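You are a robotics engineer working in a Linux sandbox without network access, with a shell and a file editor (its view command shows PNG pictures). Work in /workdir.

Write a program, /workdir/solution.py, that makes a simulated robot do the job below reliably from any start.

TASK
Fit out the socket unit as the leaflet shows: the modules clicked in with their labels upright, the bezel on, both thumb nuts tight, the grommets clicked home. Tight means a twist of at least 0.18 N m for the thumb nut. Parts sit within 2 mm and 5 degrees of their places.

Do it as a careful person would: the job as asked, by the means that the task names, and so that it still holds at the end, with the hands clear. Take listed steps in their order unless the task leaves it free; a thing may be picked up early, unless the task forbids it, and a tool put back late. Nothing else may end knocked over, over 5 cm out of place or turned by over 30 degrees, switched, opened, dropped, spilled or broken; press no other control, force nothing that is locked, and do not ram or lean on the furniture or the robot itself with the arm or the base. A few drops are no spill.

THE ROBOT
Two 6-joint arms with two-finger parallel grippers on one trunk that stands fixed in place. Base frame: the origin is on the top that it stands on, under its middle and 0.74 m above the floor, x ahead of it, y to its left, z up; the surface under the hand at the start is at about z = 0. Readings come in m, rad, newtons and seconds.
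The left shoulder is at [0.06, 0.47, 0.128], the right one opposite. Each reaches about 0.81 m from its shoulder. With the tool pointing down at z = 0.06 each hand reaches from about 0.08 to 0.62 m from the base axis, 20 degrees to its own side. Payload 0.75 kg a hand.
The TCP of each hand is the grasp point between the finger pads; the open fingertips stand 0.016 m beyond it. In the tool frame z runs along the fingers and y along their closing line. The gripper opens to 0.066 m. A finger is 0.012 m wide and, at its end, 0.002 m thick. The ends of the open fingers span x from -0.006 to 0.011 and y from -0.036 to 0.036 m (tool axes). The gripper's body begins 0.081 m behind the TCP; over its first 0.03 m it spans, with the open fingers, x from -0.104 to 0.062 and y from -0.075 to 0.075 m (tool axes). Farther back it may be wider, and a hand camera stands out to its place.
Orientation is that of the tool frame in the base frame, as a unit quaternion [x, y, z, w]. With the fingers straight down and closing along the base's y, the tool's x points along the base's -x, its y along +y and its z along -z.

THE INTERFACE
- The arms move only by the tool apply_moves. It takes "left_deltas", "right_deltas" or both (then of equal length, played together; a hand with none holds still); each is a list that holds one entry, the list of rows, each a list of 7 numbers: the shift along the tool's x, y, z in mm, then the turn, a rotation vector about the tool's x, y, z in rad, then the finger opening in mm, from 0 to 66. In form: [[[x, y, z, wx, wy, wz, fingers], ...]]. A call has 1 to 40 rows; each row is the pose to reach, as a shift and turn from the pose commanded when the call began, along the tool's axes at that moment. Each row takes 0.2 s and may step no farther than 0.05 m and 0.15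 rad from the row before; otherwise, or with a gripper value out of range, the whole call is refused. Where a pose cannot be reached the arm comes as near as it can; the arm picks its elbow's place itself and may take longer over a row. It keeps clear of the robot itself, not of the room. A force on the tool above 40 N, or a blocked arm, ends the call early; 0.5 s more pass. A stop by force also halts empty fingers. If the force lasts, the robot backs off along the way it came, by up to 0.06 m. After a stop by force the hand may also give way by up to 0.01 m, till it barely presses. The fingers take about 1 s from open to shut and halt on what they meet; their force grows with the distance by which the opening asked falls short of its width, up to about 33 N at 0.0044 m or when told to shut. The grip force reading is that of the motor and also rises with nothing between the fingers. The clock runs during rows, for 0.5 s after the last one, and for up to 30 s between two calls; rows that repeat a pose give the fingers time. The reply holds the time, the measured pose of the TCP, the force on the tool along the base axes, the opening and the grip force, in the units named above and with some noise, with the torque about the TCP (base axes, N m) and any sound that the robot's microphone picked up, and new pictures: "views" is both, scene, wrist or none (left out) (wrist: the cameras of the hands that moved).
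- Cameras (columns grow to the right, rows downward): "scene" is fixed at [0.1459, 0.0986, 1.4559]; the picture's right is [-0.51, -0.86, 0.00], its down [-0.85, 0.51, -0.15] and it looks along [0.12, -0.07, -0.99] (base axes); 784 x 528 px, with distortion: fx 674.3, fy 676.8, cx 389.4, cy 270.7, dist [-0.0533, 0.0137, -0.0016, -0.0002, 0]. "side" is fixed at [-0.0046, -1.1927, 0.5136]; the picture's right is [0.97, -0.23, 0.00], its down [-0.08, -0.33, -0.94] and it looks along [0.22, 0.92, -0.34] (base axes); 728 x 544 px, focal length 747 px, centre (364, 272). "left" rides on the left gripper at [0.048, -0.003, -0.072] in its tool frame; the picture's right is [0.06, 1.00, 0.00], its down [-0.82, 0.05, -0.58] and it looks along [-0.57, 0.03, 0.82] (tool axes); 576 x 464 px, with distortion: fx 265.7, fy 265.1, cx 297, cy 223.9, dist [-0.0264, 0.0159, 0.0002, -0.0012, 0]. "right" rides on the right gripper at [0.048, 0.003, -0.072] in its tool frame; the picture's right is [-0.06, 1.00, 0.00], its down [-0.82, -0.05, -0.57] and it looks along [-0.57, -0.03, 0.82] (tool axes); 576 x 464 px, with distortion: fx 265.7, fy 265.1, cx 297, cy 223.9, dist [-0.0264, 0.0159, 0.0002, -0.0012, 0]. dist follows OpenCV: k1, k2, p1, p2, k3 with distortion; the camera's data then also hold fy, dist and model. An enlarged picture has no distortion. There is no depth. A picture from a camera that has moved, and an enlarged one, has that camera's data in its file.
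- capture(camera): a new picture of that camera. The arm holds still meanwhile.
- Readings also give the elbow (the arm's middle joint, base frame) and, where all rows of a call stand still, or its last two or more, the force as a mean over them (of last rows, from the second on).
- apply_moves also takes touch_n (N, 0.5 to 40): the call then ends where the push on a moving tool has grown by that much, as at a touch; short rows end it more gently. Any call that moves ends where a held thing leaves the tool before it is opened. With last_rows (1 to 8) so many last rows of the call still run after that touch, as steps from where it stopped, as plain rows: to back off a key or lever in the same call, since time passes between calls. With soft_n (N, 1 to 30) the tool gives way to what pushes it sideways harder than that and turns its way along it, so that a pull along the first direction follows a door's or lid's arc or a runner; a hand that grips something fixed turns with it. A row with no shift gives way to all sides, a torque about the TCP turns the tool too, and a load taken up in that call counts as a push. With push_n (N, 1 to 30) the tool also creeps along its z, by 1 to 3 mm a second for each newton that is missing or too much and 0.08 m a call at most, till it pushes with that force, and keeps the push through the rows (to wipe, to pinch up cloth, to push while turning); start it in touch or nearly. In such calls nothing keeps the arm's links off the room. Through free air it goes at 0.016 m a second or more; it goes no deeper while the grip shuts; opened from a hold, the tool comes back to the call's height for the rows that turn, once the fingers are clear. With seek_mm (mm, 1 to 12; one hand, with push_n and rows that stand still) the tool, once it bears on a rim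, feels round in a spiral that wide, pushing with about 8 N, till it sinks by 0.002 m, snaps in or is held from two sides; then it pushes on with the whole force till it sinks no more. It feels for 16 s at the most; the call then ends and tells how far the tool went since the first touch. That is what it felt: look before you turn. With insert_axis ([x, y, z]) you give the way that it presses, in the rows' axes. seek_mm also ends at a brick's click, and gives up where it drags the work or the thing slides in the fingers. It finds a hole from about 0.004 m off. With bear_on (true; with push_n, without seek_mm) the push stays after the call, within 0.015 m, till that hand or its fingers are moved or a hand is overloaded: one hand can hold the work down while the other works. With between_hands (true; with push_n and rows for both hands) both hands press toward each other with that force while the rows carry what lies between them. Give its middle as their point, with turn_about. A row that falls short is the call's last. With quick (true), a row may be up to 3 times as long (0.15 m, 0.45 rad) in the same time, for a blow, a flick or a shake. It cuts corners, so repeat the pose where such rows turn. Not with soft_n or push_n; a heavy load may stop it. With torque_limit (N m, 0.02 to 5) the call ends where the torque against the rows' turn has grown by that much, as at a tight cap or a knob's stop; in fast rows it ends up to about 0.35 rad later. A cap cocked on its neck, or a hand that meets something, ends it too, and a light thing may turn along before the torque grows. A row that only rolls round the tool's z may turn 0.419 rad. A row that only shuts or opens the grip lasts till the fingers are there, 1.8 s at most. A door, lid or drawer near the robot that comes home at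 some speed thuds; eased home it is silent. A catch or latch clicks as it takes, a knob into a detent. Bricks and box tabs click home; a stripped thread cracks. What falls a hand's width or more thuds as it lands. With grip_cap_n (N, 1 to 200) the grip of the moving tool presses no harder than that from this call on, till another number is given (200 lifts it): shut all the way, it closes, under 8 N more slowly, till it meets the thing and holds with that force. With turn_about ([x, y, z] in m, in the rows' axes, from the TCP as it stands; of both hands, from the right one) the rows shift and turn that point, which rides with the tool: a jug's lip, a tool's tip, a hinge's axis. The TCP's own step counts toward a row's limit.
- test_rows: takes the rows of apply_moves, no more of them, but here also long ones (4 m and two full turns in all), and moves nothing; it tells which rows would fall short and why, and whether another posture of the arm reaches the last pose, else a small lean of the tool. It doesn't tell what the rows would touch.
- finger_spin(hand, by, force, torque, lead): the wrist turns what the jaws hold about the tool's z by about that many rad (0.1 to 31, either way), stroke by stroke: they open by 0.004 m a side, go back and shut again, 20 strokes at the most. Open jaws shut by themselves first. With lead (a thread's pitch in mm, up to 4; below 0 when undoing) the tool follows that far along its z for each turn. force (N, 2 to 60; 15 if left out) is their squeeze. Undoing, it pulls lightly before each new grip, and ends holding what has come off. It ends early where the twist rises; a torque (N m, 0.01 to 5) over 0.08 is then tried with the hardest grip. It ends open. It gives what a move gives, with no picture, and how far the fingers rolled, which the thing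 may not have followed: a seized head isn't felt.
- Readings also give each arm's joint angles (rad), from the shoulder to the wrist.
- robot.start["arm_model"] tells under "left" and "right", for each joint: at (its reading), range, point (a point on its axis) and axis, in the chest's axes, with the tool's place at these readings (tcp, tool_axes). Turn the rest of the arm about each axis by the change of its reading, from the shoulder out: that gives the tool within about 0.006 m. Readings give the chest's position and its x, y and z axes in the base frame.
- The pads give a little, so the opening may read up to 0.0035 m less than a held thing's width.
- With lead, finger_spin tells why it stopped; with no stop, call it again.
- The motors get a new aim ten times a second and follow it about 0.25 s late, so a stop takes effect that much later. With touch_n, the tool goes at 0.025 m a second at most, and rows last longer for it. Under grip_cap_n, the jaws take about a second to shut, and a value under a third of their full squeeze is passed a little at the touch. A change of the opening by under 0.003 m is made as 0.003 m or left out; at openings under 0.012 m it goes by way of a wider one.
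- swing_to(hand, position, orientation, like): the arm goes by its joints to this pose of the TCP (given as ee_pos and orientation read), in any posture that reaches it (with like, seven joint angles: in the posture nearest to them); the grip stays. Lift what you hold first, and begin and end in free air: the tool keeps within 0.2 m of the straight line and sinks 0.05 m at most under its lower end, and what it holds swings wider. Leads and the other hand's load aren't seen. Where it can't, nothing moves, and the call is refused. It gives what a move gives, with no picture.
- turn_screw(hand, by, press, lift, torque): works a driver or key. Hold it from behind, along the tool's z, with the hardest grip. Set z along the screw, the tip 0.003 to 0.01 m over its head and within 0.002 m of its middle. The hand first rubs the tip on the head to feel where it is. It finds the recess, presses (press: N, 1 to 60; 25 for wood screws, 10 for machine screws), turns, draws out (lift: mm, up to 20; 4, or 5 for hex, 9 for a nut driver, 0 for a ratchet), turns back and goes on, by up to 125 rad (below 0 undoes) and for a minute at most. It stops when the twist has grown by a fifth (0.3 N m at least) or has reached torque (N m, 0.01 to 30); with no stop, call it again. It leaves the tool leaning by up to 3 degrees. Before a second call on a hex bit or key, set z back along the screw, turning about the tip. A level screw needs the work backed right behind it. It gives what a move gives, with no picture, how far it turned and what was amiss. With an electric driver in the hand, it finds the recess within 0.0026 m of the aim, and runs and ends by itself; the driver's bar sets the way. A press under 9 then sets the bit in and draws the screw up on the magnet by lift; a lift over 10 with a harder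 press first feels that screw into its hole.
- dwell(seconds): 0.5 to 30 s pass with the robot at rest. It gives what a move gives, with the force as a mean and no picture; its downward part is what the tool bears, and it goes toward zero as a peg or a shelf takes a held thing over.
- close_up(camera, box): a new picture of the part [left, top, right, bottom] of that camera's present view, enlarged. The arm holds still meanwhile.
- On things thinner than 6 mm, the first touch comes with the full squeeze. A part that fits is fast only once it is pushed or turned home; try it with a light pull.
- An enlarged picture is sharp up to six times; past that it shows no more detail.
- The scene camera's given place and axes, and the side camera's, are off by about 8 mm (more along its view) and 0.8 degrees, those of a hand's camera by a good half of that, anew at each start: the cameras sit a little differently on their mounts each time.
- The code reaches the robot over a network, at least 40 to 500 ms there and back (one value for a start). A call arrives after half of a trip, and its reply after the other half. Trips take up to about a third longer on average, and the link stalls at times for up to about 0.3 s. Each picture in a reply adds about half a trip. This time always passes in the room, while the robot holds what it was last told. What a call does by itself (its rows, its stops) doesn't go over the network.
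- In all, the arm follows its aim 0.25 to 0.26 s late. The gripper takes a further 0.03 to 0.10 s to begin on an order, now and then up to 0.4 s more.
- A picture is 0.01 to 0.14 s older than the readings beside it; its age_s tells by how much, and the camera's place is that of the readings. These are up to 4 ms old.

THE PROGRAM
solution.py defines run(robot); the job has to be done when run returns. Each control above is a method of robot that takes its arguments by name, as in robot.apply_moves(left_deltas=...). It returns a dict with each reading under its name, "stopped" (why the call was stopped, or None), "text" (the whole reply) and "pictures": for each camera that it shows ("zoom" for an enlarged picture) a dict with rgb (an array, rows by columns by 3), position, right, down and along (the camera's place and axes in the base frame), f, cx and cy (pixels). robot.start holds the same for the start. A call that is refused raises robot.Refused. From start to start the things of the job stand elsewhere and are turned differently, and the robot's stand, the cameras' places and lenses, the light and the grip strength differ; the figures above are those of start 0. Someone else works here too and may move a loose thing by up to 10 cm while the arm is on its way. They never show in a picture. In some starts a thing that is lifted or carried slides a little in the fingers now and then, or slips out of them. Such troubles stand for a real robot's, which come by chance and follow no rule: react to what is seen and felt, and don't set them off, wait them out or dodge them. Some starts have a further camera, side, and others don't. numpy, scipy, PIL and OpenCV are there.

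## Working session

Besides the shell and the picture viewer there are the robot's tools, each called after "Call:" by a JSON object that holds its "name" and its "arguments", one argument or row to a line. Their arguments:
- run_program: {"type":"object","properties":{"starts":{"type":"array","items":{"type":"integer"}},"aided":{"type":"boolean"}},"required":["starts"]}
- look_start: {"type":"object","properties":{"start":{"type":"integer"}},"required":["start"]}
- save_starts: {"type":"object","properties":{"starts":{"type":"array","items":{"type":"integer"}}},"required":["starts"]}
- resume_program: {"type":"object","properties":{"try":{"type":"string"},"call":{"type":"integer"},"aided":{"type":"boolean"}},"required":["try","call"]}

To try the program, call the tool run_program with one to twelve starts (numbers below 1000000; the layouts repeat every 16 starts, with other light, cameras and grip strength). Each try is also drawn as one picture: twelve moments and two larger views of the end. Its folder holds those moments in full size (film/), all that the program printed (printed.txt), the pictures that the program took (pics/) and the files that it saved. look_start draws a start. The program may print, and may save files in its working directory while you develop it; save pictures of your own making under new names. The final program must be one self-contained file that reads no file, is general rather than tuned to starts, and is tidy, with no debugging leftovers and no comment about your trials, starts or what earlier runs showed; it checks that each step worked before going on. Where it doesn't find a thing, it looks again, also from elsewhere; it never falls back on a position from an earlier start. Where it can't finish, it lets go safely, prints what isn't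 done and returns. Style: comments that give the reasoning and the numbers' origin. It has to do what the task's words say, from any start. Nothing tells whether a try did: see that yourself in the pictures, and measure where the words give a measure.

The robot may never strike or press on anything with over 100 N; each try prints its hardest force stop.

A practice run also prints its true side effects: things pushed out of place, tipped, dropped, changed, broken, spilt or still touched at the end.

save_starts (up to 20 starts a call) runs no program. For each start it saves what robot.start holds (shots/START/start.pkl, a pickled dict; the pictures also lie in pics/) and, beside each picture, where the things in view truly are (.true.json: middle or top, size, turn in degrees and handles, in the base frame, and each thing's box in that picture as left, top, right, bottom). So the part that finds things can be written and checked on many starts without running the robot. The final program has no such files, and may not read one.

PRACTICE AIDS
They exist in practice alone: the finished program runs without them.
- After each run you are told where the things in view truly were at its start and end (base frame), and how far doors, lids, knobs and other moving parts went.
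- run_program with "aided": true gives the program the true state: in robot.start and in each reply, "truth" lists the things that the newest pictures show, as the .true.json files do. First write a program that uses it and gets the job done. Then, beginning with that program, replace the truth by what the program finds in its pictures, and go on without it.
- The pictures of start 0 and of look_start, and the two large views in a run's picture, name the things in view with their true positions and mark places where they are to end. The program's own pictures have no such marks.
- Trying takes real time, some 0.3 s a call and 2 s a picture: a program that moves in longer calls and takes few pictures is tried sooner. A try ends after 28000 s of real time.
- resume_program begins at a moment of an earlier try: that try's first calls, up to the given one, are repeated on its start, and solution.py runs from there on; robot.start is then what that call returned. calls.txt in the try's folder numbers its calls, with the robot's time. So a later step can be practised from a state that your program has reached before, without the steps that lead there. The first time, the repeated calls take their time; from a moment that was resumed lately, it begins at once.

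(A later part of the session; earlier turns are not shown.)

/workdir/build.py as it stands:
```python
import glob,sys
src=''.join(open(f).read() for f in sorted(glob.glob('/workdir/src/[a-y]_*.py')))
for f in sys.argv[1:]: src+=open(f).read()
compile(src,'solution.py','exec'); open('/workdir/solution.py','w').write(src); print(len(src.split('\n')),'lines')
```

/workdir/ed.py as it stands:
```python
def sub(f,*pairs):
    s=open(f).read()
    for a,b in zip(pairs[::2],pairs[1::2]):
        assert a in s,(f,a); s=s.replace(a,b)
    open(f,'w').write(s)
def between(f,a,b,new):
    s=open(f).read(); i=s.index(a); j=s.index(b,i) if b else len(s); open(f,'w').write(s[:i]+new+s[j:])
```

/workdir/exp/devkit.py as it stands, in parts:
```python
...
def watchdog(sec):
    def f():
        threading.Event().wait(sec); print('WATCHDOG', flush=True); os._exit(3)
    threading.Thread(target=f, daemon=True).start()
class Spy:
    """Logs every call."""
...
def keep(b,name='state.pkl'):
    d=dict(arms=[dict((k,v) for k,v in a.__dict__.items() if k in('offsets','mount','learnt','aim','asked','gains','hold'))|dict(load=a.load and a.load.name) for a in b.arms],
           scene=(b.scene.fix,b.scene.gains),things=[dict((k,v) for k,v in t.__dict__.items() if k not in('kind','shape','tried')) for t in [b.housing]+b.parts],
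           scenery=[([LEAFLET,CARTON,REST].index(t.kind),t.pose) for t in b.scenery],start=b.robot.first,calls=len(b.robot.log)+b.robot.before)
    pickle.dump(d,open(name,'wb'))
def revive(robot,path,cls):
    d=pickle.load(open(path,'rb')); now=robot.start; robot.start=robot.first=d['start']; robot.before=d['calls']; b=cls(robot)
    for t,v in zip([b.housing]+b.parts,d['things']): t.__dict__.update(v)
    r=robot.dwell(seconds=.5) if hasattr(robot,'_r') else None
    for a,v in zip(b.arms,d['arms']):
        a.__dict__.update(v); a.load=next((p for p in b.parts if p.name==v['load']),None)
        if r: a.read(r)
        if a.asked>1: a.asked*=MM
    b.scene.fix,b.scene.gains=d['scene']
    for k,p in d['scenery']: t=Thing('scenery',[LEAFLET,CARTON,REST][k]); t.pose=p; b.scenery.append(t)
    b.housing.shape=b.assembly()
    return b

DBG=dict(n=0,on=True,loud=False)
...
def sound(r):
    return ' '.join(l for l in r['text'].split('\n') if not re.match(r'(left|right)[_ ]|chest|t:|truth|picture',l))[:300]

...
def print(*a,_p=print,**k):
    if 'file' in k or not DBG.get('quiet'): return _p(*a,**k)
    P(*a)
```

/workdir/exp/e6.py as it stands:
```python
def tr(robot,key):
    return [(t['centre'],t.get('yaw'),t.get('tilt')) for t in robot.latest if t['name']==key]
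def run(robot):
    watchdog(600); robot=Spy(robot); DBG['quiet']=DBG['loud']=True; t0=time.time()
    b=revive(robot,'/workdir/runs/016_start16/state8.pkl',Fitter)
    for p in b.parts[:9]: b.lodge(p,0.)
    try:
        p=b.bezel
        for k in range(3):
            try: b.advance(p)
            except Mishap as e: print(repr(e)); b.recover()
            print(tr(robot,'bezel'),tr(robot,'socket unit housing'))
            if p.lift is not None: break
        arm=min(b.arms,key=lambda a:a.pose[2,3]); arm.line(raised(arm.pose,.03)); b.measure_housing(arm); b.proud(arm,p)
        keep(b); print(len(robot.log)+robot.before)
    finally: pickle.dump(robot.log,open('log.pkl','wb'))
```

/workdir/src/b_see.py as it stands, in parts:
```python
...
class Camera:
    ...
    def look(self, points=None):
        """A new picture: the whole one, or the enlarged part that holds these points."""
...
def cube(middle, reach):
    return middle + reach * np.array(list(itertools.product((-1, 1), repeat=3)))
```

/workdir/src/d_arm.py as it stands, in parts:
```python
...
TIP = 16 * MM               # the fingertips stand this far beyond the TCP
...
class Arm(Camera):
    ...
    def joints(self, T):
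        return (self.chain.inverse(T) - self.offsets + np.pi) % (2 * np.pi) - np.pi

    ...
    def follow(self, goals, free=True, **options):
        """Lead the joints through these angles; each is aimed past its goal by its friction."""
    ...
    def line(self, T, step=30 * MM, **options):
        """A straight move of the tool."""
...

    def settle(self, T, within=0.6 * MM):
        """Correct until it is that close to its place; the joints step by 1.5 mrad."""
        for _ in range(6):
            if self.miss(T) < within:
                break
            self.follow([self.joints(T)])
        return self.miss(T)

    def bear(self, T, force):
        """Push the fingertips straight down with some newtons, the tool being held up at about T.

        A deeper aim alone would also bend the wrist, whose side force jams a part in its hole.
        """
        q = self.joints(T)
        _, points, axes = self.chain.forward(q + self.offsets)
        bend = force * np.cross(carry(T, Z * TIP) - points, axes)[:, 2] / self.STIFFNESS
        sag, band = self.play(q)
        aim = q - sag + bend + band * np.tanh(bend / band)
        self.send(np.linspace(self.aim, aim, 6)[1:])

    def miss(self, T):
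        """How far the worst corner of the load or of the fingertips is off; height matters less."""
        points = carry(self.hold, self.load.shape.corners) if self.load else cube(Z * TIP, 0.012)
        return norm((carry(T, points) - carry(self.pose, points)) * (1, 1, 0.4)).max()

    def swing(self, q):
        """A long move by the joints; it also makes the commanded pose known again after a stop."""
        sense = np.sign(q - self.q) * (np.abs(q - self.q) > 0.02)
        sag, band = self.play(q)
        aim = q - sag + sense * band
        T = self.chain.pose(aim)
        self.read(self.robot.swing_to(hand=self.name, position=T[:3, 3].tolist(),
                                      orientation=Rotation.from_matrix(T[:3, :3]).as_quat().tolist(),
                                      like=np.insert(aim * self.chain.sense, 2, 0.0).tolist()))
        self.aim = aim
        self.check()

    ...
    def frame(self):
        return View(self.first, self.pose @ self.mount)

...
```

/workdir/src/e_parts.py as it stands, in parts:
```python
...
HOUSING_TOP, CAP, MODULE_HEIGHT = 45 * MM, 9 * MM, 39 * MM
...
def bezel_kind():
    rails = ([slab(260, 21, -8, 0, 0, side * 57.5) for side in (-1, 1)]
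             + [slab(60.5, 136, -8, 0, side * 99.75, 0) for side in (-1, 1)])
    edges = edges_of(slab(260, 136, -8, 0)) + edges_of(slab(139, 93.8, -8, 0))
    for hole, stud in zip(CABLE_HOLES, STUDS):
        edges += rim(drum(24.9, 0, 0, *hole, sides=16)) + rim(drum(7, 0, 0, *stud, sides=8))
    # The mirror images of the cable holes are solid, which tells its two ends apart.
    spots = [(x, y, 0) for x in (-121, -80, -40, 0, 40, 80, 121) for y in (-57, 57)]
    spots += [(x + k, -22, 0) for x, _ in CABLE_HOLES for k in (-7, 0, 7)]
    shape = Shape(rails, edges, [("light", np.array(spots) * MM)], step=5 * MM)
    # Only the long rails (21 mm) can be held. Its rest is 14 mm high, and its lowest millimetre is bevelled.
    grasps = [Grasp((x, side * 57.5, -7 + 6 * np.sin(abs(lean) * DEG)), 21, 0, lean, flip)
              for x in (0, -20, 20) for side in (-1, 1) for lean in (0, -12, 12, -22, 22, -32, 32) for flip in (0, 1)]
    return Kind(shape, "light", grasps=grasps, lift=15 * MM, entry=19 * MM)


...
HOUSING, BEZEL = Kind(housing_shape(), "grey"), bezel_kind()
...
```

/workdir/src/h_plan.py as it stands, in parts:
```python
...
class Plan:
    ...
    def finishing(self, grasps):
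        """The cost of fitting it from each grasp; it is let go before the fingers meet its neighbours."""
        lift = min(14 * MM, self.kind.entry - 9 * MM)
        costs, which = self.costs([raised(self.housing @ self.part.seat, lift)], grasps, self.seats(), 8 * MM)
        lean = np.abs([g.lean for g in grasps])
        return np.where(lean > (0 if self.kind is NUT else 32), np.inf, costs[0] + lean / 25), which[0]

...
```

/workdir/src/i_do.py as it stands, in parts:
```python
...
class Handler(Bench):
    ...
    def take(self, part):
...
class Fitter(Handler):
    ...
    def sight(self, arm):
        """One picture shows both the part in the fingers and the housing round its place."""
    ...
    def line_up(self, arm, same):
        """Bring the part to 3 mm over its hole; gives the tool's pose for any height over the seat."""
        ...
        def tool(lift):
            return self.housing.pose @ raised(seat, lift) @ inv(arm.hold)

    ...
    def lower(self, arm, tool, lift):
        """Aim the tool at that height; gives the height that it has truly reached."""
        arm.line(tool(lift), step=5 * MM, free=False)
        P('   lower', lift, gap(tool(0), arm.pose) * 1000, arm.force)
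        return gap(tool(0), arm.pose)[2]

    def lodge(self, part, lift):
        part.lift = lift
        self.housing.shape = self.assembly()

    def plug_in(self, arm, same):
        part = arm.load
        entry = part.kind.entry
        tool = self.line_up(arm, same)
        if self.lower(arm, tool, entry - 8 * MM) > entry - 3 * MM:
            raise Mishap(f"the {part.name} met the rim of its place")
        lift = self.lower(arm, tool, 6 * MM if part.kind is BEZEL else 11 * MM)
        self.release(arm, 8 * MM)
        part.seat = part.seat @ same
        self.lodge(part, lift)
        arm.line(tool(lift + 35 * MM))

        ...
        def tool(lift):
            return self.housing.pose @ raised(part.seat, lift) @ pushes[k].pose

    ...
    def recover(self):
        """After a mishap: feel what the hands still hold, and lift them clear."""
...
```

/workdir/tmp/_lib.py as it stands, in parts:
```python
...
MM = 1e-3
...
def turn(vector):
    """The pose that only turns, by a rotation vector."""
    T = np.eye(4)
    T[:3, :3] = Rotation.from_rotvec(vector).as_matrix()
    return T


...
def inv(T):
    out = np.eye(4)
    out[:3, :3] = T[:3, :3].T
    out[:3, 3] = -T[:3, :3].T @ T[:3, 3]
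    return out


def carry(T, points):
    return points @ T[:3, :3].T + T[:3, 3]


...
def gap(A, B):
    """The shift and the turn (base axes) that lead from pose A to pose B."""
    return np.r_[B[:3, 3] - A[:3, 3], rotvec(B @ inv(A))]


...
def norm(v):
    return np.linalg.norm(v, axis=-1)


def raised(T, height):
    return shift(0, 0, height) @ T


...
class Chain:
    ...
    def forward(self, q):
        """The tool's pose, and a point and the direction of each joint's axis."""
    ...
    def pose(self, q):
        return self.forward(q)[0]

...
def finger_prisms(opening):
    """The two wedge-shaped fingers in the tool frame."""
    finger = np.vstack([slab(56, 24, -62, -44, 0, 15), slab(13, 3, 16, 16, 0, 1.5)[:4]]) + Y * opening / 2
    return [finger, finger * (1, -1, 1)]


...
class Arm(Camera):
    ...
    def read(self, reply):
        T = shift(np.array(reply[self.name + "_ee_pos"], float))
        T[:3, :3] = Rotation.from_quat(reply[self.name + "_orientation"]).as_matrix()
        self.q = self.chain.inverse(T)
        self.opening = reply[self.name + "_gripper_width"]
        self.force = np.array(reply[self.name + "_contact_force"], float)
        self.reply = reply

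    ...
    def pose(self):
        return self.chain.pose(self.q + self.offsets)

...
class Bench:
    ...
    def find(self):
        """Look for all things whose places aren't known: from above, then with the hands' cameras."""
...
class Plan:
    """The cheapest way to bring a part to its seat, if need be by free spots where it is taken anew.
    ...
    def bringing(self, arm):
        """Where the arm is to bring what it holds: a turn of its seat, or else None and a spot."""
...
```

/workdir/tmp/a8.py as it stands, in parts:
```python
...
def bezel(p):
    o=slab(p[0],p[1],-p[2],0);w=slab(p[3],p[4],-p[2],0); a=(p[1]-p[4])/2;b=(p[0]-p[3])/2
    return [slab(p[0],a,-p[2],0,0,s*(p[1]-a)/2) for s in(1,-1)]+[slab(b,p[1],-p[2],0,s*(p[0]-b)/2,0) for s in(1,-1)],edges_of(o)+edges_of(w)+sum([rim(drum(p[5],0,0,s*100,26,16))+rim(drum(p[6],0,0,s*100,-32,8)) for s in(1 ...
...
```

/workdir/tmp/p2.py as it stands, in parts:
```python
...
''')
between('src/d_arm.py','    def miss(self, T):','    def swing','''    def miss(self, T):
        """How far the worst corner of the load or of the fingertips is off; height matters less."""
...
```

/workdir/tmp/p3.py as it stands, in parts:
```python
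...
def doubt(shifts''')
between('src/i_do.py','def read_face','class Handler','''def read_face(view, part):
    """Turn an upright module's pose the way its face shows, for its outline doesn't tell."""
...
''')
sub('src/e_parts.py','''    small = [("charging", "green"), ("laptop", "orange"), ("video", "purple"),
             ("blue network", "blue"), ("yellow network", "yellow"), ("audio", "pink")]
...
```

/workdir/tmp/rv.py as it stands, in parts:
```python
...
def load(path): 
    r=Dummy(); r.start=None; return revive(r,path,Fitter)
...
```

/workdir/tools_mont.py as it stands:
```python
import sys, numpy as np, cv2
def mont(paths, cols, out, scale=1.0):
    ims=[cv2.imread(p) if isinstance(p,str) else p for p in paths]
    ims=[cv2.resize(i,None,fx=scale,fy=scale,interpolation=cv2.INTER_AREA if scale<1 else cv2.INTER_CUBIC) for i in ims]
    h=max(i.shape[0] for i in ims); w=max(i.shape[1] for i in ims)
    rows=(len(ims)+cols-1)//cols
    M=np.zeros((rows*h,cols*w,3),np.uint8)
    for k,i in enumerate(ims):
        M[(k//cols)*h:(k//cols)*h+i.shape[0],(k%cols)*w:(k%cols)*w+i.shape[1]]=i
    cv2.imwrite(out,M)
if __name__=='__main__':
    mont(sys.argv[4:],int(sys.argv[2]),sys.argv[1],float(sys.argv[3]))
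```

View /workdir/tmp/o.png

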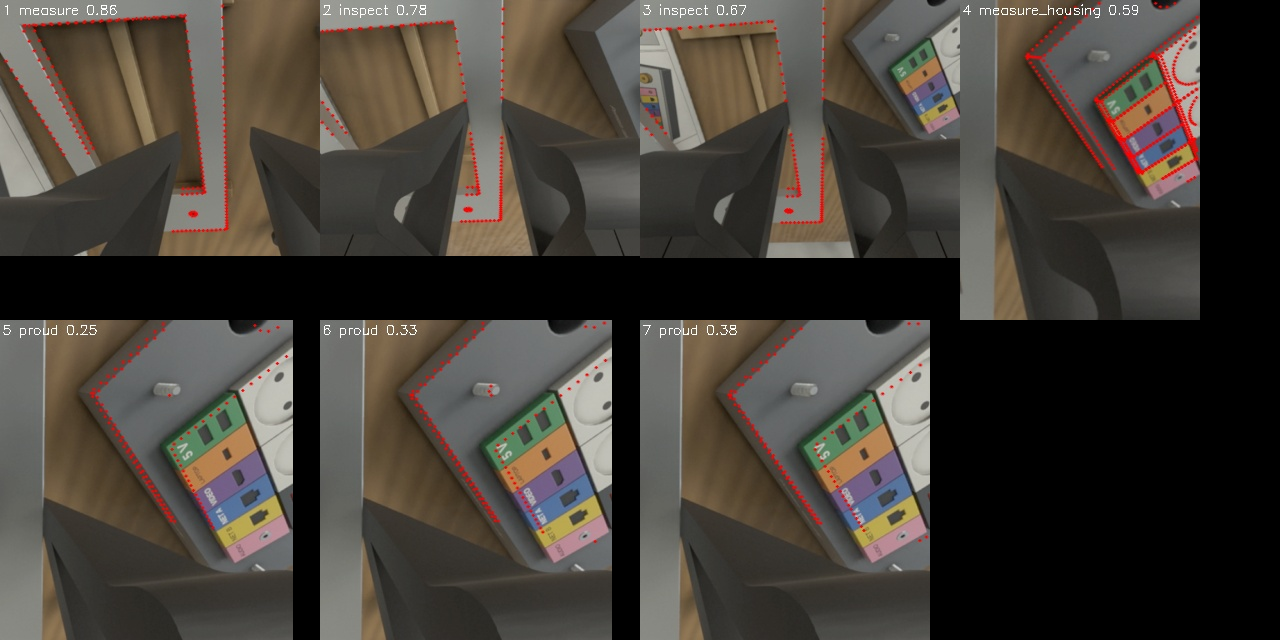

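```bash
cd /workdir && cat > tmp/p4.py <<'E'
exec(open('ed.py').read())
sub('src/h_plan.py','lift = min(14 * MM, self.kind.entry - 9 * MM)','lift = min(18 * MM, self.kind.entry - 5 * MM)')
sub('src/e_parts.py','side * 57.5, -7 + 6 *','side * 57.5, -6 + 6 *')
sub('src/i_do.py','''        lift = self.lower(arm, tool, 6 * MM if part.kind is BEZEL else 11 * MM)
''','''        # The fingertips stay above the caps; a part that clicks comes to rest at 11 to 14 mm anyway.
        tips = carry(tool(0), np.vstack(finger_prisms(arm.opening)))[:, 2].min() - self.housing.pose[2, 3]
        lift = self.lower(arm, tool, CAP - tips if part.kind is BEZEL else max(CAP + 2 * MM - tips, 11 * MM))
''')
E
python tmp/p4.py; python build.py exp/devkit.py exp/e6.py
```

```text
1857 lines
```

Call:
{"name": "resume_program", "arguments": {
  "try": "016_start16",
  "call": 761,
  "aided": true
}}

```text
start 16: the program ran to its end; ended at 1372 s after 41 calls; force stops 0; side effects: none; picture: runs/018_start16/film.png
truly, at the start (base frame, m): socket unit housing middle [0.206, -0.048, 0.033], turned 140.0 degrees; bezel middle [0.458, 0.002, 0.019], turned -80.0 degrees; mains socket module middle [0.275, 0.257, 0.02], turned -133.0 degrees; mains socket module middle [0.38, 0.399, 0.02], turned -103.0 degrees; switch module middle [0.354, 0.246, 0.02], turned 59.0 degrees; charging module middle [0.387, -0.336, 0.011], turned -89.0 degrees; laptop module middle [0.476, -0.189, 0.011], turned 85.0 degrees; video module middle [0.458, 0.206, 0.011], turned -99.0 degrees; network module middle [0.241, -0.355, 0.011], turned 166.0 degrees; network module middle [0.248, -0.265, 0.011], turned -1.0 degrees; audio module middle [0.463, -0.319, 0.011], turned -67.0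 degrees; thumb nut middle [0.127, -0.274, 0.007], turned 79.0 degrees; cable grommet middle [0.527, 0.295, 0.014], turned -19.0 degrees; thumb nut middle [0.42, -0.388, 0.007], turned 173.0 degrees; cable grommet middle [0.294, 0.121, 0.014], turned 79.0 degrees; bezel rest middle [0.458, 0.002, 0.007], turned -80.0 degrees
truly, at the end (base frame, m): socket unit housing middle [0.206, -0.048, 0.033], turned 140.0 degrees; bezel middle [0.207, -0.049, 0.05], turned 141.0 degrees; mains socket module middle [0.227, -0.096, 0.035], turned 140.0 degrees; mains socket module middle [0.191, -0.067, 0.035], turned 140.0 degrees; switch module middle [0.156, -0.037, 0.035], turned 140.0 degrees; charging module middle [0.266, -0.067, 0.035], turned -40.0 degrees; laptop module middle [0.248, -0.052, 0.035], turned -40.0 degrees; video module middle [0.23, -0.038, 0.035], turned -40.0 degrees; network module middle [0.212, -0.023, 0.035], turned -40.0 degrees; network module middle [0.195, -0.008, 0.035], turned -40.0 degrees; audio module middle [0.177, 0.006, 0.035], turned -40.0 degrees; thumb nut middle [0.127, -0.274, 0.007], turned 79.0 degrees; cable grommet middle [0.527, 0.295, 0.014], turned -19.0 degrees; thumb nut middle [0.42, -0.388, 0.007], turned 173.0 degrees; cable grommet middle [0.294, 0.121, 0.014], turned 79.0 degrees; bezel rest middle [0.458, 0.002, 0.007], turned -80.0 degrees
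```

```bash
cd /workdir && cut -c1-170 runs/018_start16/out.txt; python tools_mont.py tmp/o.png 4 1 $(ls runs/018_start16/dbg* | tail -12)
```

```text
    1 measure bezel 0.86 [ 1.23 -1.19 -1.28 -0.14 -0.25 -0.13]
   face bezel 0.0 1.0
   grip 0.0204 0.021
    2 inspect 0.71 [-0.45 -0.06 -3.94 -5.01 -2.09  0.5 ]
bezel right 0 0 1 None
    3 inspect 0.66 [-0.51  0.28  0.16 -0.41  0.22 -0.04]
    4 measure_housing housing 0.70 [-0.52 -0.95  0.13 -1.08  0.03  0.12]
    5 inspect 0.67 [ 0.17 -0.08 -0.36  0.23  0.52  0.02]
    6 sight 0.66 [ 0.37  0.1   0.1   0.21 -0.31  0.12]
   lined 0.032 0.0004
    7 inspect 0.65 [-0.28  0.09 -0.87  0.89  0.39 -0.18]
    8 sight 0.64 [-0.   -0.22  0.22  0.09  0.01 -0.11]
   lined 0.022 0.0003
   lower 0.011 [-0.25  0.27 11.39 -1.25  0.72 -0.11] [0.4 4.2 1.1]
   lower 0.0033 [-0.27  0.56  6.35  2.34 -1.07 -0.6 ] [0.4 4.1 2.5]
[([0.207, -0.049, 0.05], 141.0, 0)] [([0.206, -0.048, 0.033], 140.0, 0)]
    9 measure_housing housing 0.66 [-0.4   0.85  0.8   0.53 -0.07 -0.2 ]
    10 proud 0.79 [0.56 0.7  0.52 0.16 0.33 0.26]
    11 proud 0.78 [ 0.56  0.7  -4.43  0.21  0.32  0.26]
    12 proud 0.48 [ 0.44  0.8  -6.1  -3.82 -0.96  0.05]
   proud [0.79 0.52 0.78 0.57 0.48 4.9 ]
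802
```

View /workdir/tmp/o.png

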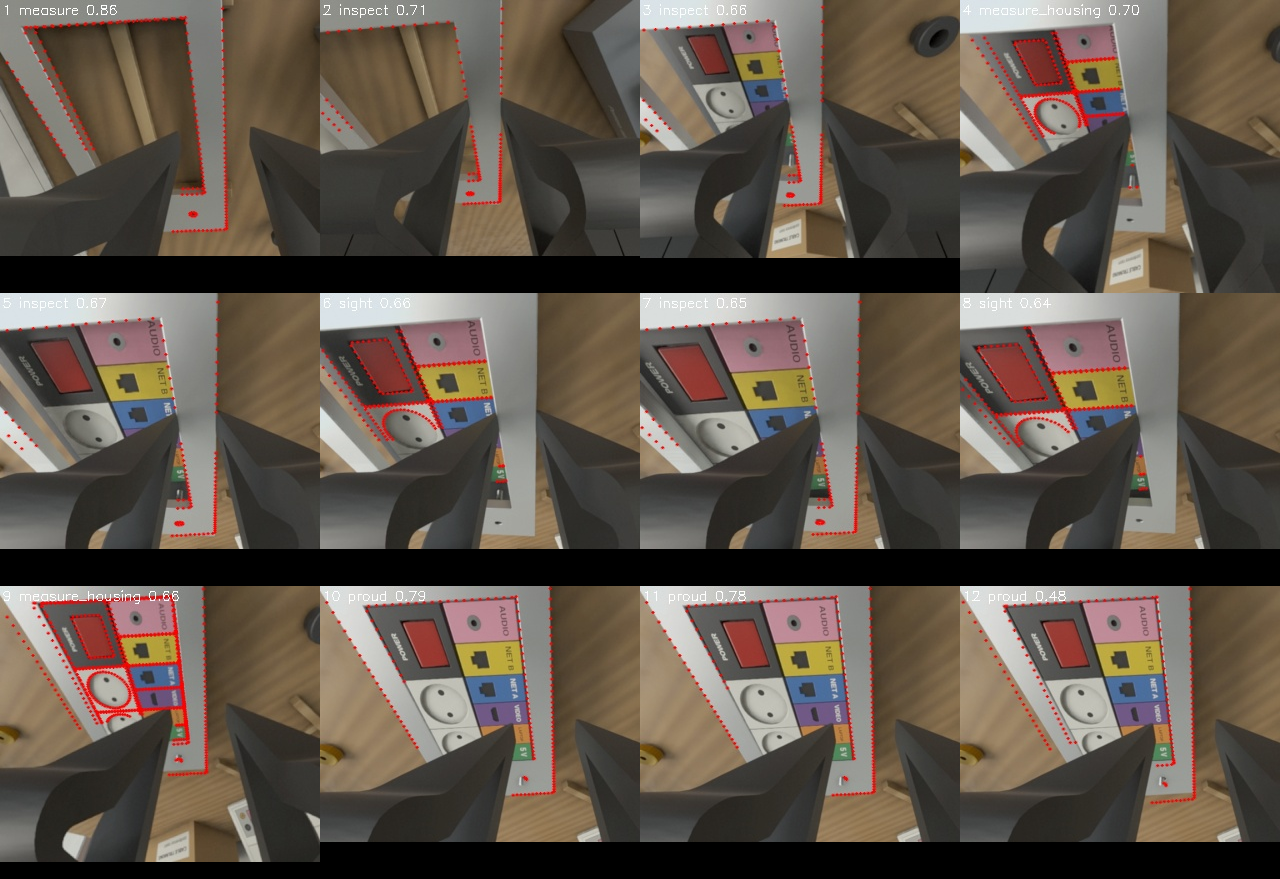

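```bash
cd /workdir && sed -i 's/side \* 57.5, -6 + 6/side * 57.5, -7.3 + 6/' src/e_parts.py && cat > exp/e7.py <<'E'
def tr(robot,key):
    return [{a:b for a,b in t.items() if a not in('name','box','size')} for t in robot.latest if t['name']==key]
def run(robot):
    watchdog(600); robot=Spy(robot); DBG['quiet']=DBG['loud']=True; t0=time.time()
    b=revive(robot,'/workdir/runs/018_start16/state.pkl',Fitter)
    b.lodge(b.bezel,0.); b.bezel.fitted=True
    try:
        p=b.parts[10]; arm=b.take(p); same,spot=Plan(b,p).bringing(arm); print(arm.name,spot)
        tool=b.line_up(arm,same); keep(b); print('calls',len(robot.log)+robot.before)
        b.lower(arm,tool,p.kind.entry-3*MM); print(tr(robot,'thumb nut'),arm.q)
        for by in (3,10,31,31,31):
            r=robot.finger_spin(hand=arm.name,by=by,force=15,torque=.3,lead=1); arm.read(r)
            print(by,r['t'],r['stopped'],sound(r),[k for k in r if k not in robot.first]); print(arm.q,gap(tool(0),arm.pose)*1000,arm.force,arm.opening)
            v=arm.look(); print(tr(robot,'thumb nut'),tr(robot,'socket unit housing')); cv2.imwrite('spin%d.jpg'%len(robot.log),v.rgb[...,::-1])
    finally: pickle.dump(robot.log,open('log.pkl','wb'))
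E
python build.py exp/devkit.py exp/e7.py
```

```text
1856 lines
```

Call:
{"name": "resume_program", "arguments": {
  "try": "018_start16",
  "call": 802,
  "aided": true
}}

```text
start 16: the program crashed; ended at 1386 s after 5 calls; force stops 0; side effects: none; picture: runs/019_start16/film.png
truly, at the start (base frame, m): socket unit housing middle [0.206, -0.048, 0.033], turned 140.0 degrees; bezel middle [0.458, 0.002, 0.019], turned -80.0 degrees; mains socket module middle [0.275, 0.257, 0.02], turned -133.0 degrees; mains socket module middle [0.38, 0.399, 0.02], turned -103.0 degrees; switch module middle [0.354, 0.246, 0.02], turned 59.0 degrees; charging module middle [0.387, -0.336, 0.011], turned -89.0 degrees; laptop module middle [0.476, -0.189, 0.011], turned 85.0 degrees; video module middle [0.458, 0.206, 0.011], turned -99.0 degrees; network module middle [0.241, -0.355, 0.011], turned 166.0 degrees; network module middle [0.248, -0.265, 0.011], turned -1.0 degrees; audio module middle [0.463, -0.319, 0.011], turned -67.0 degrees; thumb nut middle [0.127, -0.274, 0.007], turned 79.0 degrees; cable grommet middle [0.527, 0.295, 0.014], turned -19.0 degrees; thumb nut middle [0.42, -0.388, 0.007], turned 173.0 degrees; cable grommet middle [0.294, 0.121, 0.014], turned 79.0 degrees; bezel rest middle [0.458, 0.002, 0.007], turned -80.0 degrees
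truly, at the end (base frame, m): socket unit housing middle [0.206, -0.048, 0.033], turned 140.0 degrees; bezel middle [0.207, -0.049, 0.05], turned 141.0 degrees; mains socket module middle [0.227, -0.096, 0.035], turned 140.0 degrees; mains socket module middle [0.191, -0.067, 0.035], turned 140.0 degrees; switch module middle [0.156, -0.037, 0.035], turned 140.0 degrees; charging module middle [0.266, -0.067, 0.035], turned -40.0 degrees; laptop module middle [0.248, -0.052, 0.035], turned -40.0 degrees; video module middle [0.23, -0.038, 0.035], turned -40.0 degrees; network module middle [0.212, -0.023, 0.035], turned -40.0 degrees; network module middle [0.195, -0.008, 0.035], turned -40.0 degrees; audio module middle [0.177, 0.006, 0.035], turned -40.0 degrees; thumb nut middle [0.127, -0.274, 0.007], turned 79.0 degrees; cable grommet middle [0.527, 0.295, 0.014], turned -19.0 degrees; thumb nut middle [0.324, -0.403, 0.007], turned -173.0 degrees; cable grommet middle [0.294, 0.121, 0.014], turned 79.0 degrees; trunking carton middle [0.67, -0.43, 0.055], turned -88.0 degrees
Traceback (most recent call last):
  File "solution.py", line 1848, in run
    p=b.parts[10]; arm=b.take(p); same,spot=Plan(b,p).bringing(arm); print(arm.name,spot)
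                       ~~~~~~^^^
  File "solution.py", line 1544, in take
    self.measure(arm, part)
    ~~~~~~~~~~~~^^^^^^^^^^^
  File "solution.py", line 1531, in measure
    raise Mishap(f"the {thing.name} isn't where it was")
<run_path>.Mishap: the first thumb nut isn't where it was
```

```bash
cd /workdir && cut -c1-400 runs/019_start16/out.txt; python tools_mont.py tmp/o.png 5 .8 $(ls runs/019_start16/dbg* | tail -10) runs/019_start16/spin*
```

```text
    1 measure first thumb nut 0.16 [10.   31.8   1.3   0.17 -0.07 -4.  ][ WARN:0@0.012] global loadsave.cpp:275 findDecoder imread_('runs/019_start16/spin*'): can't open/read file: check file path/integrity
Traceback (most recent call last):
  File "/workdir/tools_mont.py", line 12, in <module>
    mont(sys.argv[4:],int(sys.argv[2]),sys.argv[1],float(sys.argv[3]))
    ~~~~^^^^^^^^^^^^^^^^^^^^^^^^^^^^^^^^^^^^^^^^^^^^^^^^^^^^^^^^^^^^^^
  File "/workdir/tools_mont.py", line 4, in mont
    ims=[cv2.resize(i,None,fx=scale,fy=scale,interpolation=cv2.INTER_AREA if scale<1 else cv2.INTER_CUBIC) for i in ims]
         ~~~~~~~~~~^^^^^^^^^^^^^^^^^^^^^^^^^^^^^^^^^^^^^^^^^^^^^^^^^^^^^^^^^^^^^^^^^^^^^^^^^^^^^^^^^^^^^^^
cv2.error: OpenCV(4.12.0) /io/opencv/modules/imgproc/src/resize.cpp:4208: error: (-215:Assertion failed) !ssize.empty() in function 'resize'
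```

View /workdir/tmp/o.png

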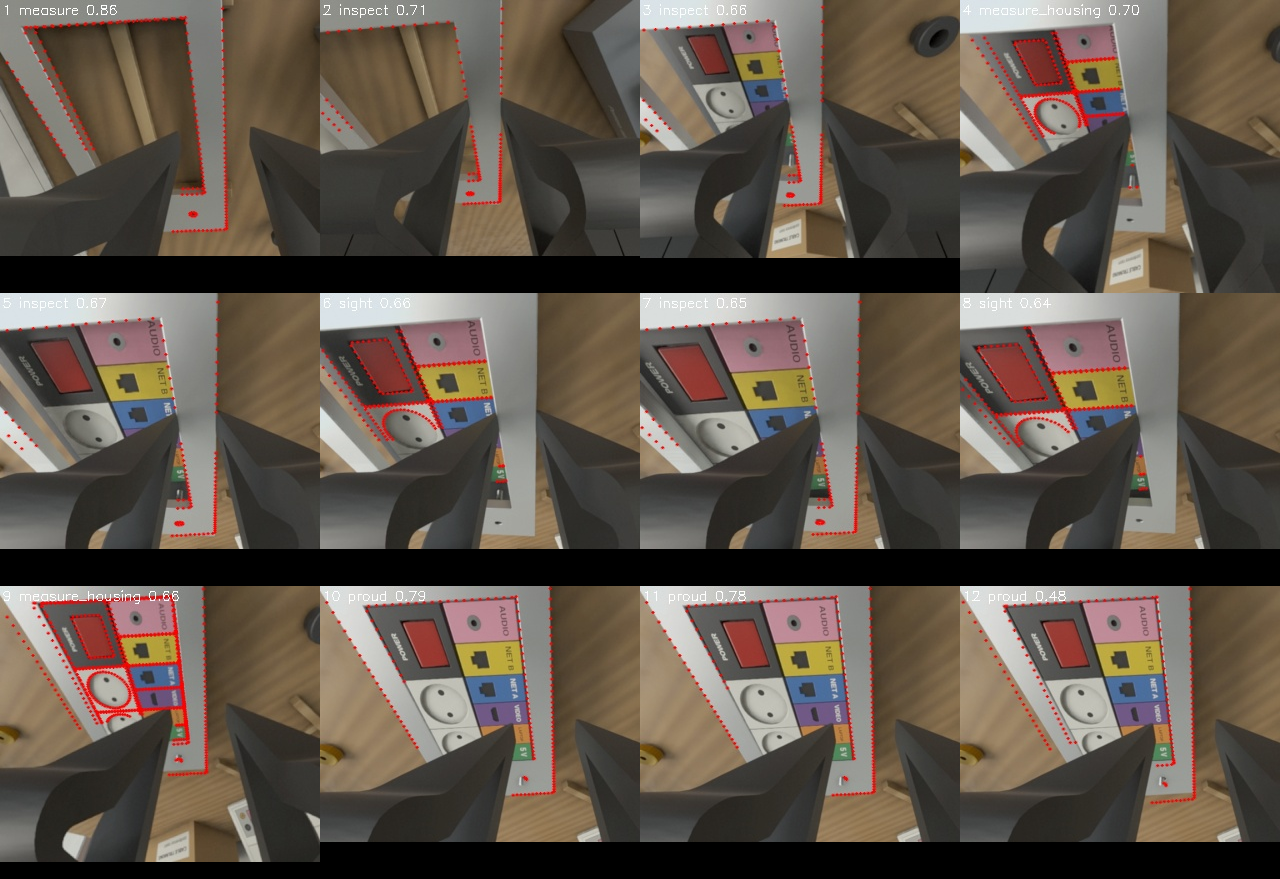

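```bash
cd /workdir && python - <<'E'
exec(open('ed.py').read())
sub('exp/e7.py',"p=b.parts[10]; arm=b.take(p); same","""p=b.parts[10]
        for k in range(3):
            try: b.find(); arm=b.take(p); break
            except Mishap as e: print(repr(e)); b.recover()
        same""")
E
python build.py exp/devkit.py exp/e7.py
```

```text
1860 lines
```

Call:
{"name": "resume_program", "arguments": {
  "try": "018_start16",
  "call": 802,
  "aided": true
}}

```text
start 16: the program ran to its end; ended at 1469 s after 42 calls; force stops 0; side effects: none; picture: runs/020_start16/film.png
truly, at the start (base frame, m): socket unit housing middle [0.206, -0.048, 0.033], turned 140.0 degrees; bezel middle [0.458, 0.002, 0.019], turned -80.0 degrees; mains socket module middle [0.275, 0.257, 0.02], turned -133.0 degrees; mains socket module middle [0.38, 0.399, 0.02], turned -103.0 degrees; switch module middle [0.354, 0.246, 0.02], turned 59.0 degrees; charging module middle [0.387, -0.336, 0.011], turned -89.0 degrees; laptop module middle [0.476, -0.189, 0.011], turned 85.0 degrees; video module middle [0.458, 0.206, 0.011], turned -99.0 degrees; network module middle [0.241, -0.355, 0.011], turned 166.0 degrees; network module middle [0.248, -0.265, 0.011], turned -1.0 degrees; audio module middle [0.463, -0.319, 0.011], turned -67.0 degrees; thumb nut middle [0.127, -0.274, 0.007], turned 79.0 degrees; cable grommet middle [0.527, 0.295, 0.014], turned -19.0 degrees; thumb nut middle [0.42, -0.388, 0.007], turned 173.0 degrees; cable grommet middle [0.294, 0.121, 0.014], turned 79.0 degrees; bezel rest middle [0.458, 0.002, 0.007], turned -80.0 degrees
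truly, at the end (base frame, m): socket unit housing middle [0.206, -0.048, 0.033], turned 140.0 degrees; bezel middle [0.207, -0.049, 0.05], turned 141.0 degrees; mains socket module middle [0.227, -0.096, 0.035], turned 140.0 degrees; mains socket module middle [0.191, -0.067, 0.035], turned 140.0 degrees; switch module middle [0.156, -0.037, 0.035], turned 140.0 degrees; charging module middle [0.266, -0.067, 0.035], turned -40.0 degrees; laptop module middle [0.248, -0.052, 0.035], turned -40.0 degrees; video module middle [0.23, -0.038, 0.035], turned -40.0 degrees; network module middle [0.212, -0.023, 0.035], turned -40.0 degrees; network module middle [0.195, -0.008, 0.035], turned -40.0 degrees; audio module middle [0.177, 0.006, 0.035], turned -40.0 degrees; thumb nut middle [0.127, -0.274, 0.007], turned 79.0 degrees; cable grommet middle [0.527, 0.295, 0.014], turned -19.0 degrees; thumb nut middle [0.319, -0.098, 0.061], turned 71.0 degrees; cable grommet middle [0.294, 0.121, 0.014], turned 79.0 degrees; bezel rest middle [0.458, 0.002, 0.007], turned -80.0 degrees
```

```bash
cd /workdir && rm tmp/o.png; cut -c1-400 runs/020_start16/out.txt; python tools_mont.py tmp/o.png 5 .7 $(ls runs/020_start16/dbg* | tail -5) runs/020_start16/spin*
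```

```text
    1 measure first thumb nut 0.15 [10.06 31.31 -0.27  0.17 -0.06 -3.99]
Mishap("the first thumb nut isn't where it was")
    2 measure first thumb nut 0.79 [-0.22 -0.25  0.66 -0.05  0.06  8.  ]
   face first thumb nut 0.0 1.0
   grip 0.0262 0.028
    3 inspect 0.79 [-0.55 -0.29  1.52 -0.13  0.13  0.  ]
right None
    4 inspect 0.71 [ 0.26  0.3  -0.77  0.11  0.03  0.  ]
    5 measure_housing housing 0.75 [ 0.33 -0.34  0.63 -0.4   0.44 -0.11]
    6 inspect 0.68 [ 0.03 -0.   -0.04 -0.08  0.23 -0.  ]
    7 sight 0.67 [ 0.04 -0.   -0.25 -0.04 -0.13  0.14]
   lined 0.024 0.0005
    8 inspect 0.74 [-0.2  -0.14  0.46 -0.07  0.1  -0.  ]
    9 sight 0.67 [-0.13  0.42 -0.01  0.02 -0.15  0.03]
   lined 0.014 0.0007
calls 833
   lower 0.008 [-0.12  1.27  9.64  1.92 -4.33 -0.31] [-0.4  1.6  8.1]
[{'centre': [0.127, -0.274, 0.007], 'yaw': 79.0, 'tilt': 0, 'foot_top_z': [0.0, 0.014]}, {'centre': [0.303, -0.086, 0.072], 'yaw': -161.0, 'tilt': 1, 'foot_top_z': [0.065, 0.079]}] [ 1.04  0.39  1.53 -0.06  1.17  0.19]
3 1458.3 the grip shut on nothing fingers rolled: 2.443 strokes: 2 stopped: the grip shut on nothing ['left_mean force', 'right_mean force', 'fingers rolled', 'strokes']
[ 1.03  0.37  1.55 -0.05  1.19  1.29] [    0.11    -6.21    11.42     6.82     3.95 -1120.68] [-1.5 -2.4  0.1] 0.0
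[{'centre': [0.127, -0.274, 0.007], 'yaw': 79.0, 'tilt': 0, 'foot_top_z': [0.0, 0.014]}, {'centre': [0.319, -0.098, 0.061], 'yaw': 71.0, 'tilt': 0, 'foot_top_z': [0.054, 0.068]}] [{'centre': [0.206, -0.048, 0.033], 'yaw': 140.0, 'tilt': 0, 'foot_top_z': [0.0, 0.065]}]
10 1460.8 the jaws are shut, and hold nothing fingers rolled: 0.0 strokes: 0 stopped: the jaws are shut, and hold nothing ['left_mean force', 'right_mean force', 'fingers rolled', 'strokes']
[ 1.03  0.37  1.54 -0.05  1.19  1.29] [    0.11    -6.32    11.33     4.83     3.06 -1122.65] [-0.9 -2.8  0.8] 0.0
[{'centre': [0.127, -0.274, 0.007], 'yaw': 79.0, 'tilt': 0, 'foot_top_z': [0.0, 0.014]}, {'centre': [0.319, -0.098, 0.061], 'yaw': 71.0, 'tilt': 0, 'foot_top_z': [0.054, 0.068]}] [{'centre': [0.206, -0.048, 0.033], 'yaw': 140.0, 'tilt': 0, 'foot_top_z': [0.0, 0.065]}]
31 1463.2 the jaws are shut, and hold nothing fingers rolled: 0.0 strokes: 0 stopped: the jaws are shut, and hold nothing ['left_mean force', 'right_mean force', 'fingers rolled', 'strokes']
[ 1.03  0.37  1.55 -0.05  1.19  1.29] [    0.11    -6.42    11.13     4.84     3.05 -1122.68] [-1.7 -2.3 -0.1] 0.0
[{'centre': [0.127, -0.274, 0.007], 'yaw': 79.0, 'tilt': 0, 'foot_top_z': [0.0, 0.014]}, {'centre': [0.319, -0.098, 0.061], 'yaw': 71.0, 'tilt': 0, 'foot_top_z': [0.054, 0.068]}] [{'centre': [0.206, -0.048, 0.033], 'yaw': 140.0, 'tilt': 0, 'foot_top_z': [0.0, 0.065]}]
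31 1465.7 the jaws are shut, and hold nothing fingers rolled: 0.0 strokes: 0 stopped: the jaws are shut, and hold nothing ['left_mean force', 'right_mean force', 'fingers rolled', 'strokes']
[ 1.03  0.37  1.55 -0.05  1.19  1.29] [    0.2     -6.52    11.03     4.85     3.06 -1122.69] [-1.4 -2.5  0.4] 0.0
[{'centre': [0.127, -0.274, 0.007], 'yaw': 79.0, 'tilt': 0, 'foot_top_z': [0.0, 0.014]}, {'centre': [0.319, -0.098, 0.061], 'yaw': 71.0, 'tilt': 0, 'foot_top_z': [0.054, 0.068]}] [{'centre': [0.206, -0.048, 0.033], 'yaw': 140.0, 'tilt': 0, 'foot_top_z': [0.0, 0.065]}]
31 1468.2 the jaws are shut, and hold nothing fingers rolled: 0.0 strokes: 0 stopped: the jaws are shut, and hold nothing ['left_mean force', 'right_mean force', 'fingers rolled', 'strokes']
[ 1.03  0.37  1.54 -0.05  1.19  1.29] [    0.2     -6.62    10.94     2.9      2.22 -1122.67] [-0.7 -1.8  0. ] 0.0
[{'centre': [0.127, -0.274, 0.007], 'yaw': 79.0, 'tilt': 0, 'foot_top_z': [0.0, 0.014]}, {'centre': [0.319, -0.098, 0.061], 'yaw': 71.0, 'tilt': 0, 'foot_top_z': [0.054, 0.068]}] [{'centre': [0.206, -0.048, 0.033], 'yaw': 140.0, 'tilt': 0, 'foot_top_z': [0.0, 0.065]}]
```

View /workdir/tmp/o.png

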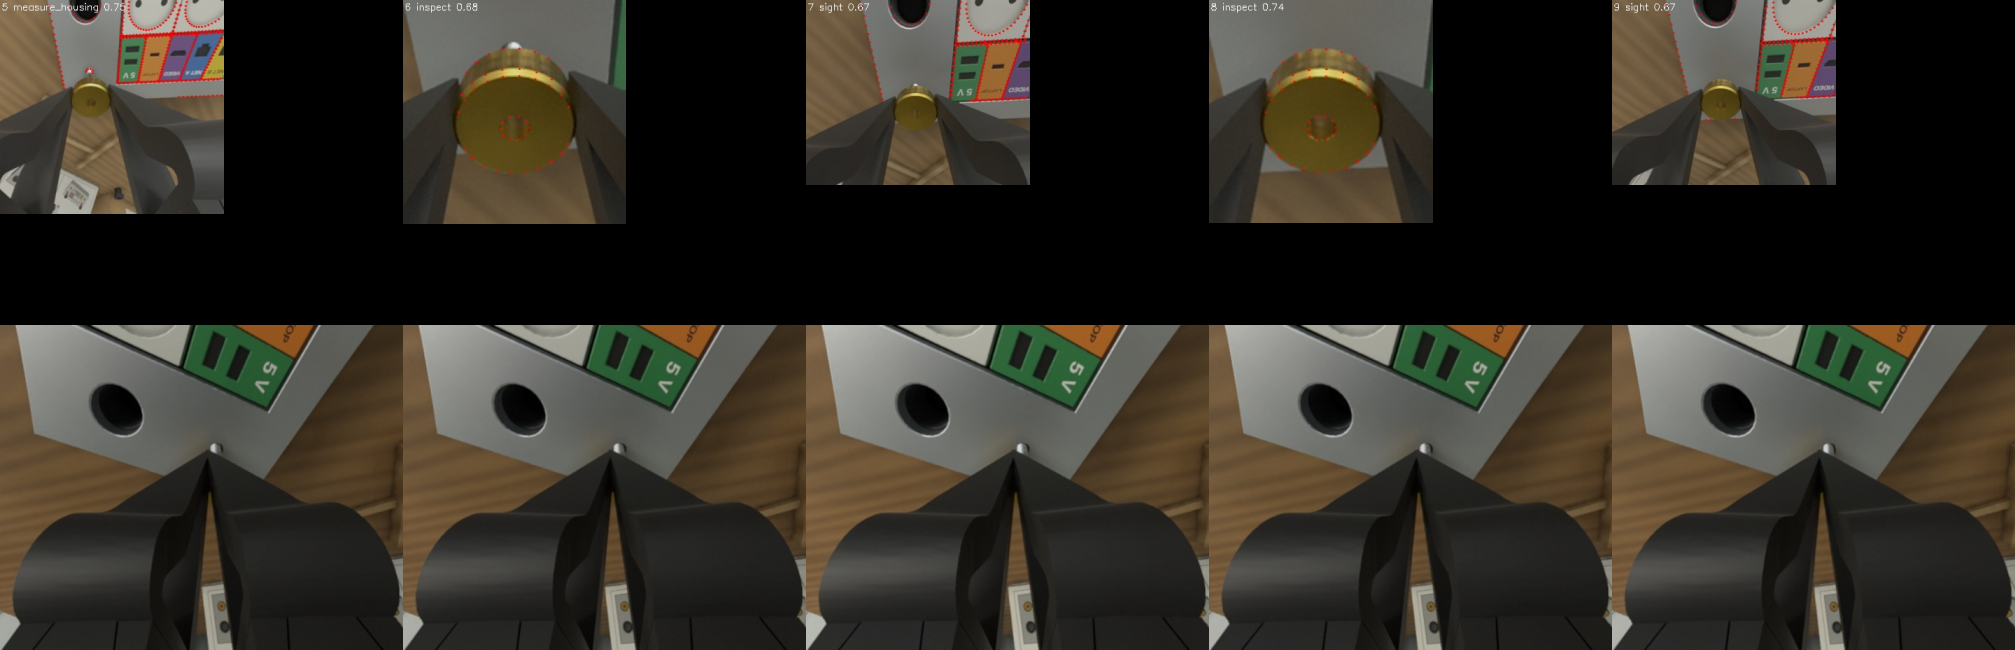

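```bash
cd /workdir && cat > tmp/p5.py <<'E'
exec(open('ed.py').read())
between('src/d_arm.py','    def settle(','    def bear(','''    def settle(self, T, within):
        """Correct until it is that close to its place.

        The joints step by 1.5 mrad, which is up to 0.8 mm for the large ones. So the last bit is
        left to the wrist, whose short lever gives fine steps for a tilt too slight to matter.
        """
        for _ in range(6):
            if self.miss(T) < within:
                break
            goal = self.joints(T)
            if self.miss(T) < 2 * MM and abs(gap(self.pose, T)[2]) < 1.5 * MM:
                _, points, axes = self.chain.forward(self.q + self.offsets)
                corners = carry(self.pose, self.corners())
                levers = np.stack([(np.cross(axes[k], corners - points[k]) * (1, 1, 0.2)).ravel() for k in (3, 4, 5)])
                goal = self.q + np.r_[0, 0, 0, np.linalg.lstsq(levers.T, self.misses(T).ravel(), rcond=None)[0]]
            self.follow([goal])
        return self.miss(T)

''')
between('src/d_arm.py','    def miss(self, T):','    def swing','''    def corners(self):
        """The corners of the load, or else round the fingertips, in the tool frame."""
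        return carry(self.hold, self.load.shape.corners) if self.load else cube(Z * TIP, 0.012)

    def misses(self, T):
        """How far each of them is from where it would be with the tool at T; height matters less."""
        return (carry(T, self.corners()) - carry(self.pose, self.corners())) * (1, 1, 0.2)

    def miss(self, T):
        return norm(self.misses(T)).max()

''')
sub('exp/devkit.py',"|dict(load=a.load and a.load.name)","|dict(load=a.load and a.load.name,grasp=a.load and a.load.kind.grasps.index(a.grasp))")
sub('exp/devkit.py',"        if r: a.read(r)","        if a.load: a.grasp=a.load.kind.grasps[v.get('grasp') or 0]\n        if r: a.read(r)")
E
python tmp/p5.py; cat > exp/e8.py <<'E'
def tr(robot,key):
    return [(t['centre'],t['yaw'],t['tilt']) for t in robot.latest if t['name']==key][-1]
def run(robot):
    watchdog(600); robot=Spy(robot); DBG['quiet']=DBG['loud']=True; t0=time.time()
    b=revive(robot,'/workdir/runs/020_start16/state.pkl',Fitter)
    try:
        p=b.parts[10]; arm=b.arms[1]
        same=min(p.kind.same,key=lambda s:norm(gap(b.housing.pose@p.seat@s@inv(arm.hold),arm.pose)[3:]))
        tool=lambda lift,a=0: b.housing.pose@raised(p.seat@same@turn(-Z*a),lift)@inv(arm.hold)
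        def show(s,a=0): print(s,gap(tool(0,a),arm.pose)*1000,arm.force,arm.reply['right_moment'],tr(robot,'thumb nut'),sound(arm.reply),round(arm.q[5],2))
        print(arm.hold[:3,3]*1000)
        for a in np.arange(-.4,-2.5,-.4): arm.line(tool(14*MM,a))
        arm.settle(tool(14*MM,a),.3*MM); b.sight(arm); arm.settle(tool(14*MM,a),.3*MM); show('settled',a)
        for l in (12,11,10,9,8): arm.line(tool(l*MM,a),free=False); show(l,a)
        for k in range(7):
            a+=.7; arm.line(tool((8-k*.1)*MM,a),free=False); show('roll',a)
        for l in (10,12,14): arm.line(tool(l*MM,a),free=False); show(l,a)
    finally: pickle.dump(robot.log,open('log.pkl','wb'))
E
python build.py exp/devkit.py exp/e8.py
```

```text
1876 lines
```

Call:
{"name": "resume_program", "arguments": {
  "try": "020_start16",
  "call": 833,
  "aided": true
}}

```text
start 16: the program ran to its end; ended at 1468 s after 30 calls; force stops 0; side effects: unit nut is still touched; picture: runs/021_start16/film.png
truly, at the start (base frame, m): socket unit housing middle [0.206, -0.048, 0.033], turned 140.0 degrees; bezel middle [0.458, 0.002, 0.019], turned -80.0 degrees; mains socket module middle [0.275, 0.257, 0.02], turned -133.0 degrees; mains socket module middle [0.38, 0.399, 0.02], turned -103.0 degrees; switch module middle [0.354, 0.246, 0.02], turned 59.0 degrees; charging module middle [0.387, -0.336, 0.011], turned -89.0 degrees; laptop module middle [0.476, -0.189, 0.011], turned 85.0 degrees; video module middle [0.458, 0.206, 0.011], turned -99.0 degrees; network module middle [0.241, -0.355, 0.011], turned 166.0 degrees; network module middle [0.248, -0.265, 0.011], turned -1.0 degrees; audio module middle [0.463, -0.319, 0.011], turned -67.0 degrees; thumb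 nut middle [0.127, -0.274, 0.007], turned 79.0 degrees; cable grommet middle [0.527, 0.295, 0.014], turned -19.0 degrees; thumb nut middle [0.42, -0.388, 0.007], turned 173.0 degrees; cable grommet middle [0.294, 0.121, 0.014], turned 79.0 degrees; bezel rest middle [0.458, 0.002, 0.007], turned -80.0 degrees
truly, at the end (base frame, m): socket unit housing middle [0.206, -0.048, 0.033], turned 140.0 degrees; bezel middle [0.207, -0.049, 0.05], turned 141.0 degrees; mains socket module middle [0.227, -0.096, 0.035], turned 140.0 degrees; mains socket module middle [0.191, -0.066, 0.035], turned 140.0 degrees; switch module middle [0.156, -0.037, 0.035], turned 140.0 degrees; charging module middle [0.266, -0.067, 0.035], turned -40.0 degrees; laptop module middle [0.248, -0.052, 0.035], turned -40.0 degrees; video module middle [0.23, -0.038, 0.035], turned -40.0 degrees; network module middle [0.212, -0.023, 0.035], turned -40.0 degrees; network module middle [0.195, -0.008, 0.035], turned -40.0 degrees; audio module middle [0.177, 0.006, 0.035], turned -40.0 degrees; thumb nut middle [0.127, -0.274, 0.007], turned 79.0 degrees; cable grommet middle [0.527, 0.295, 0.014], turned -19.0 degrees; thumb nut middle [0.303, -0.089, 0.074], turned 65.0 degrees; cable grommet middle [0.294, 0.121, 0.014], turned 79.0 degrees; bezel rest middle [0.458, 0.002, 0.007], turned -80.0 degrees
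```

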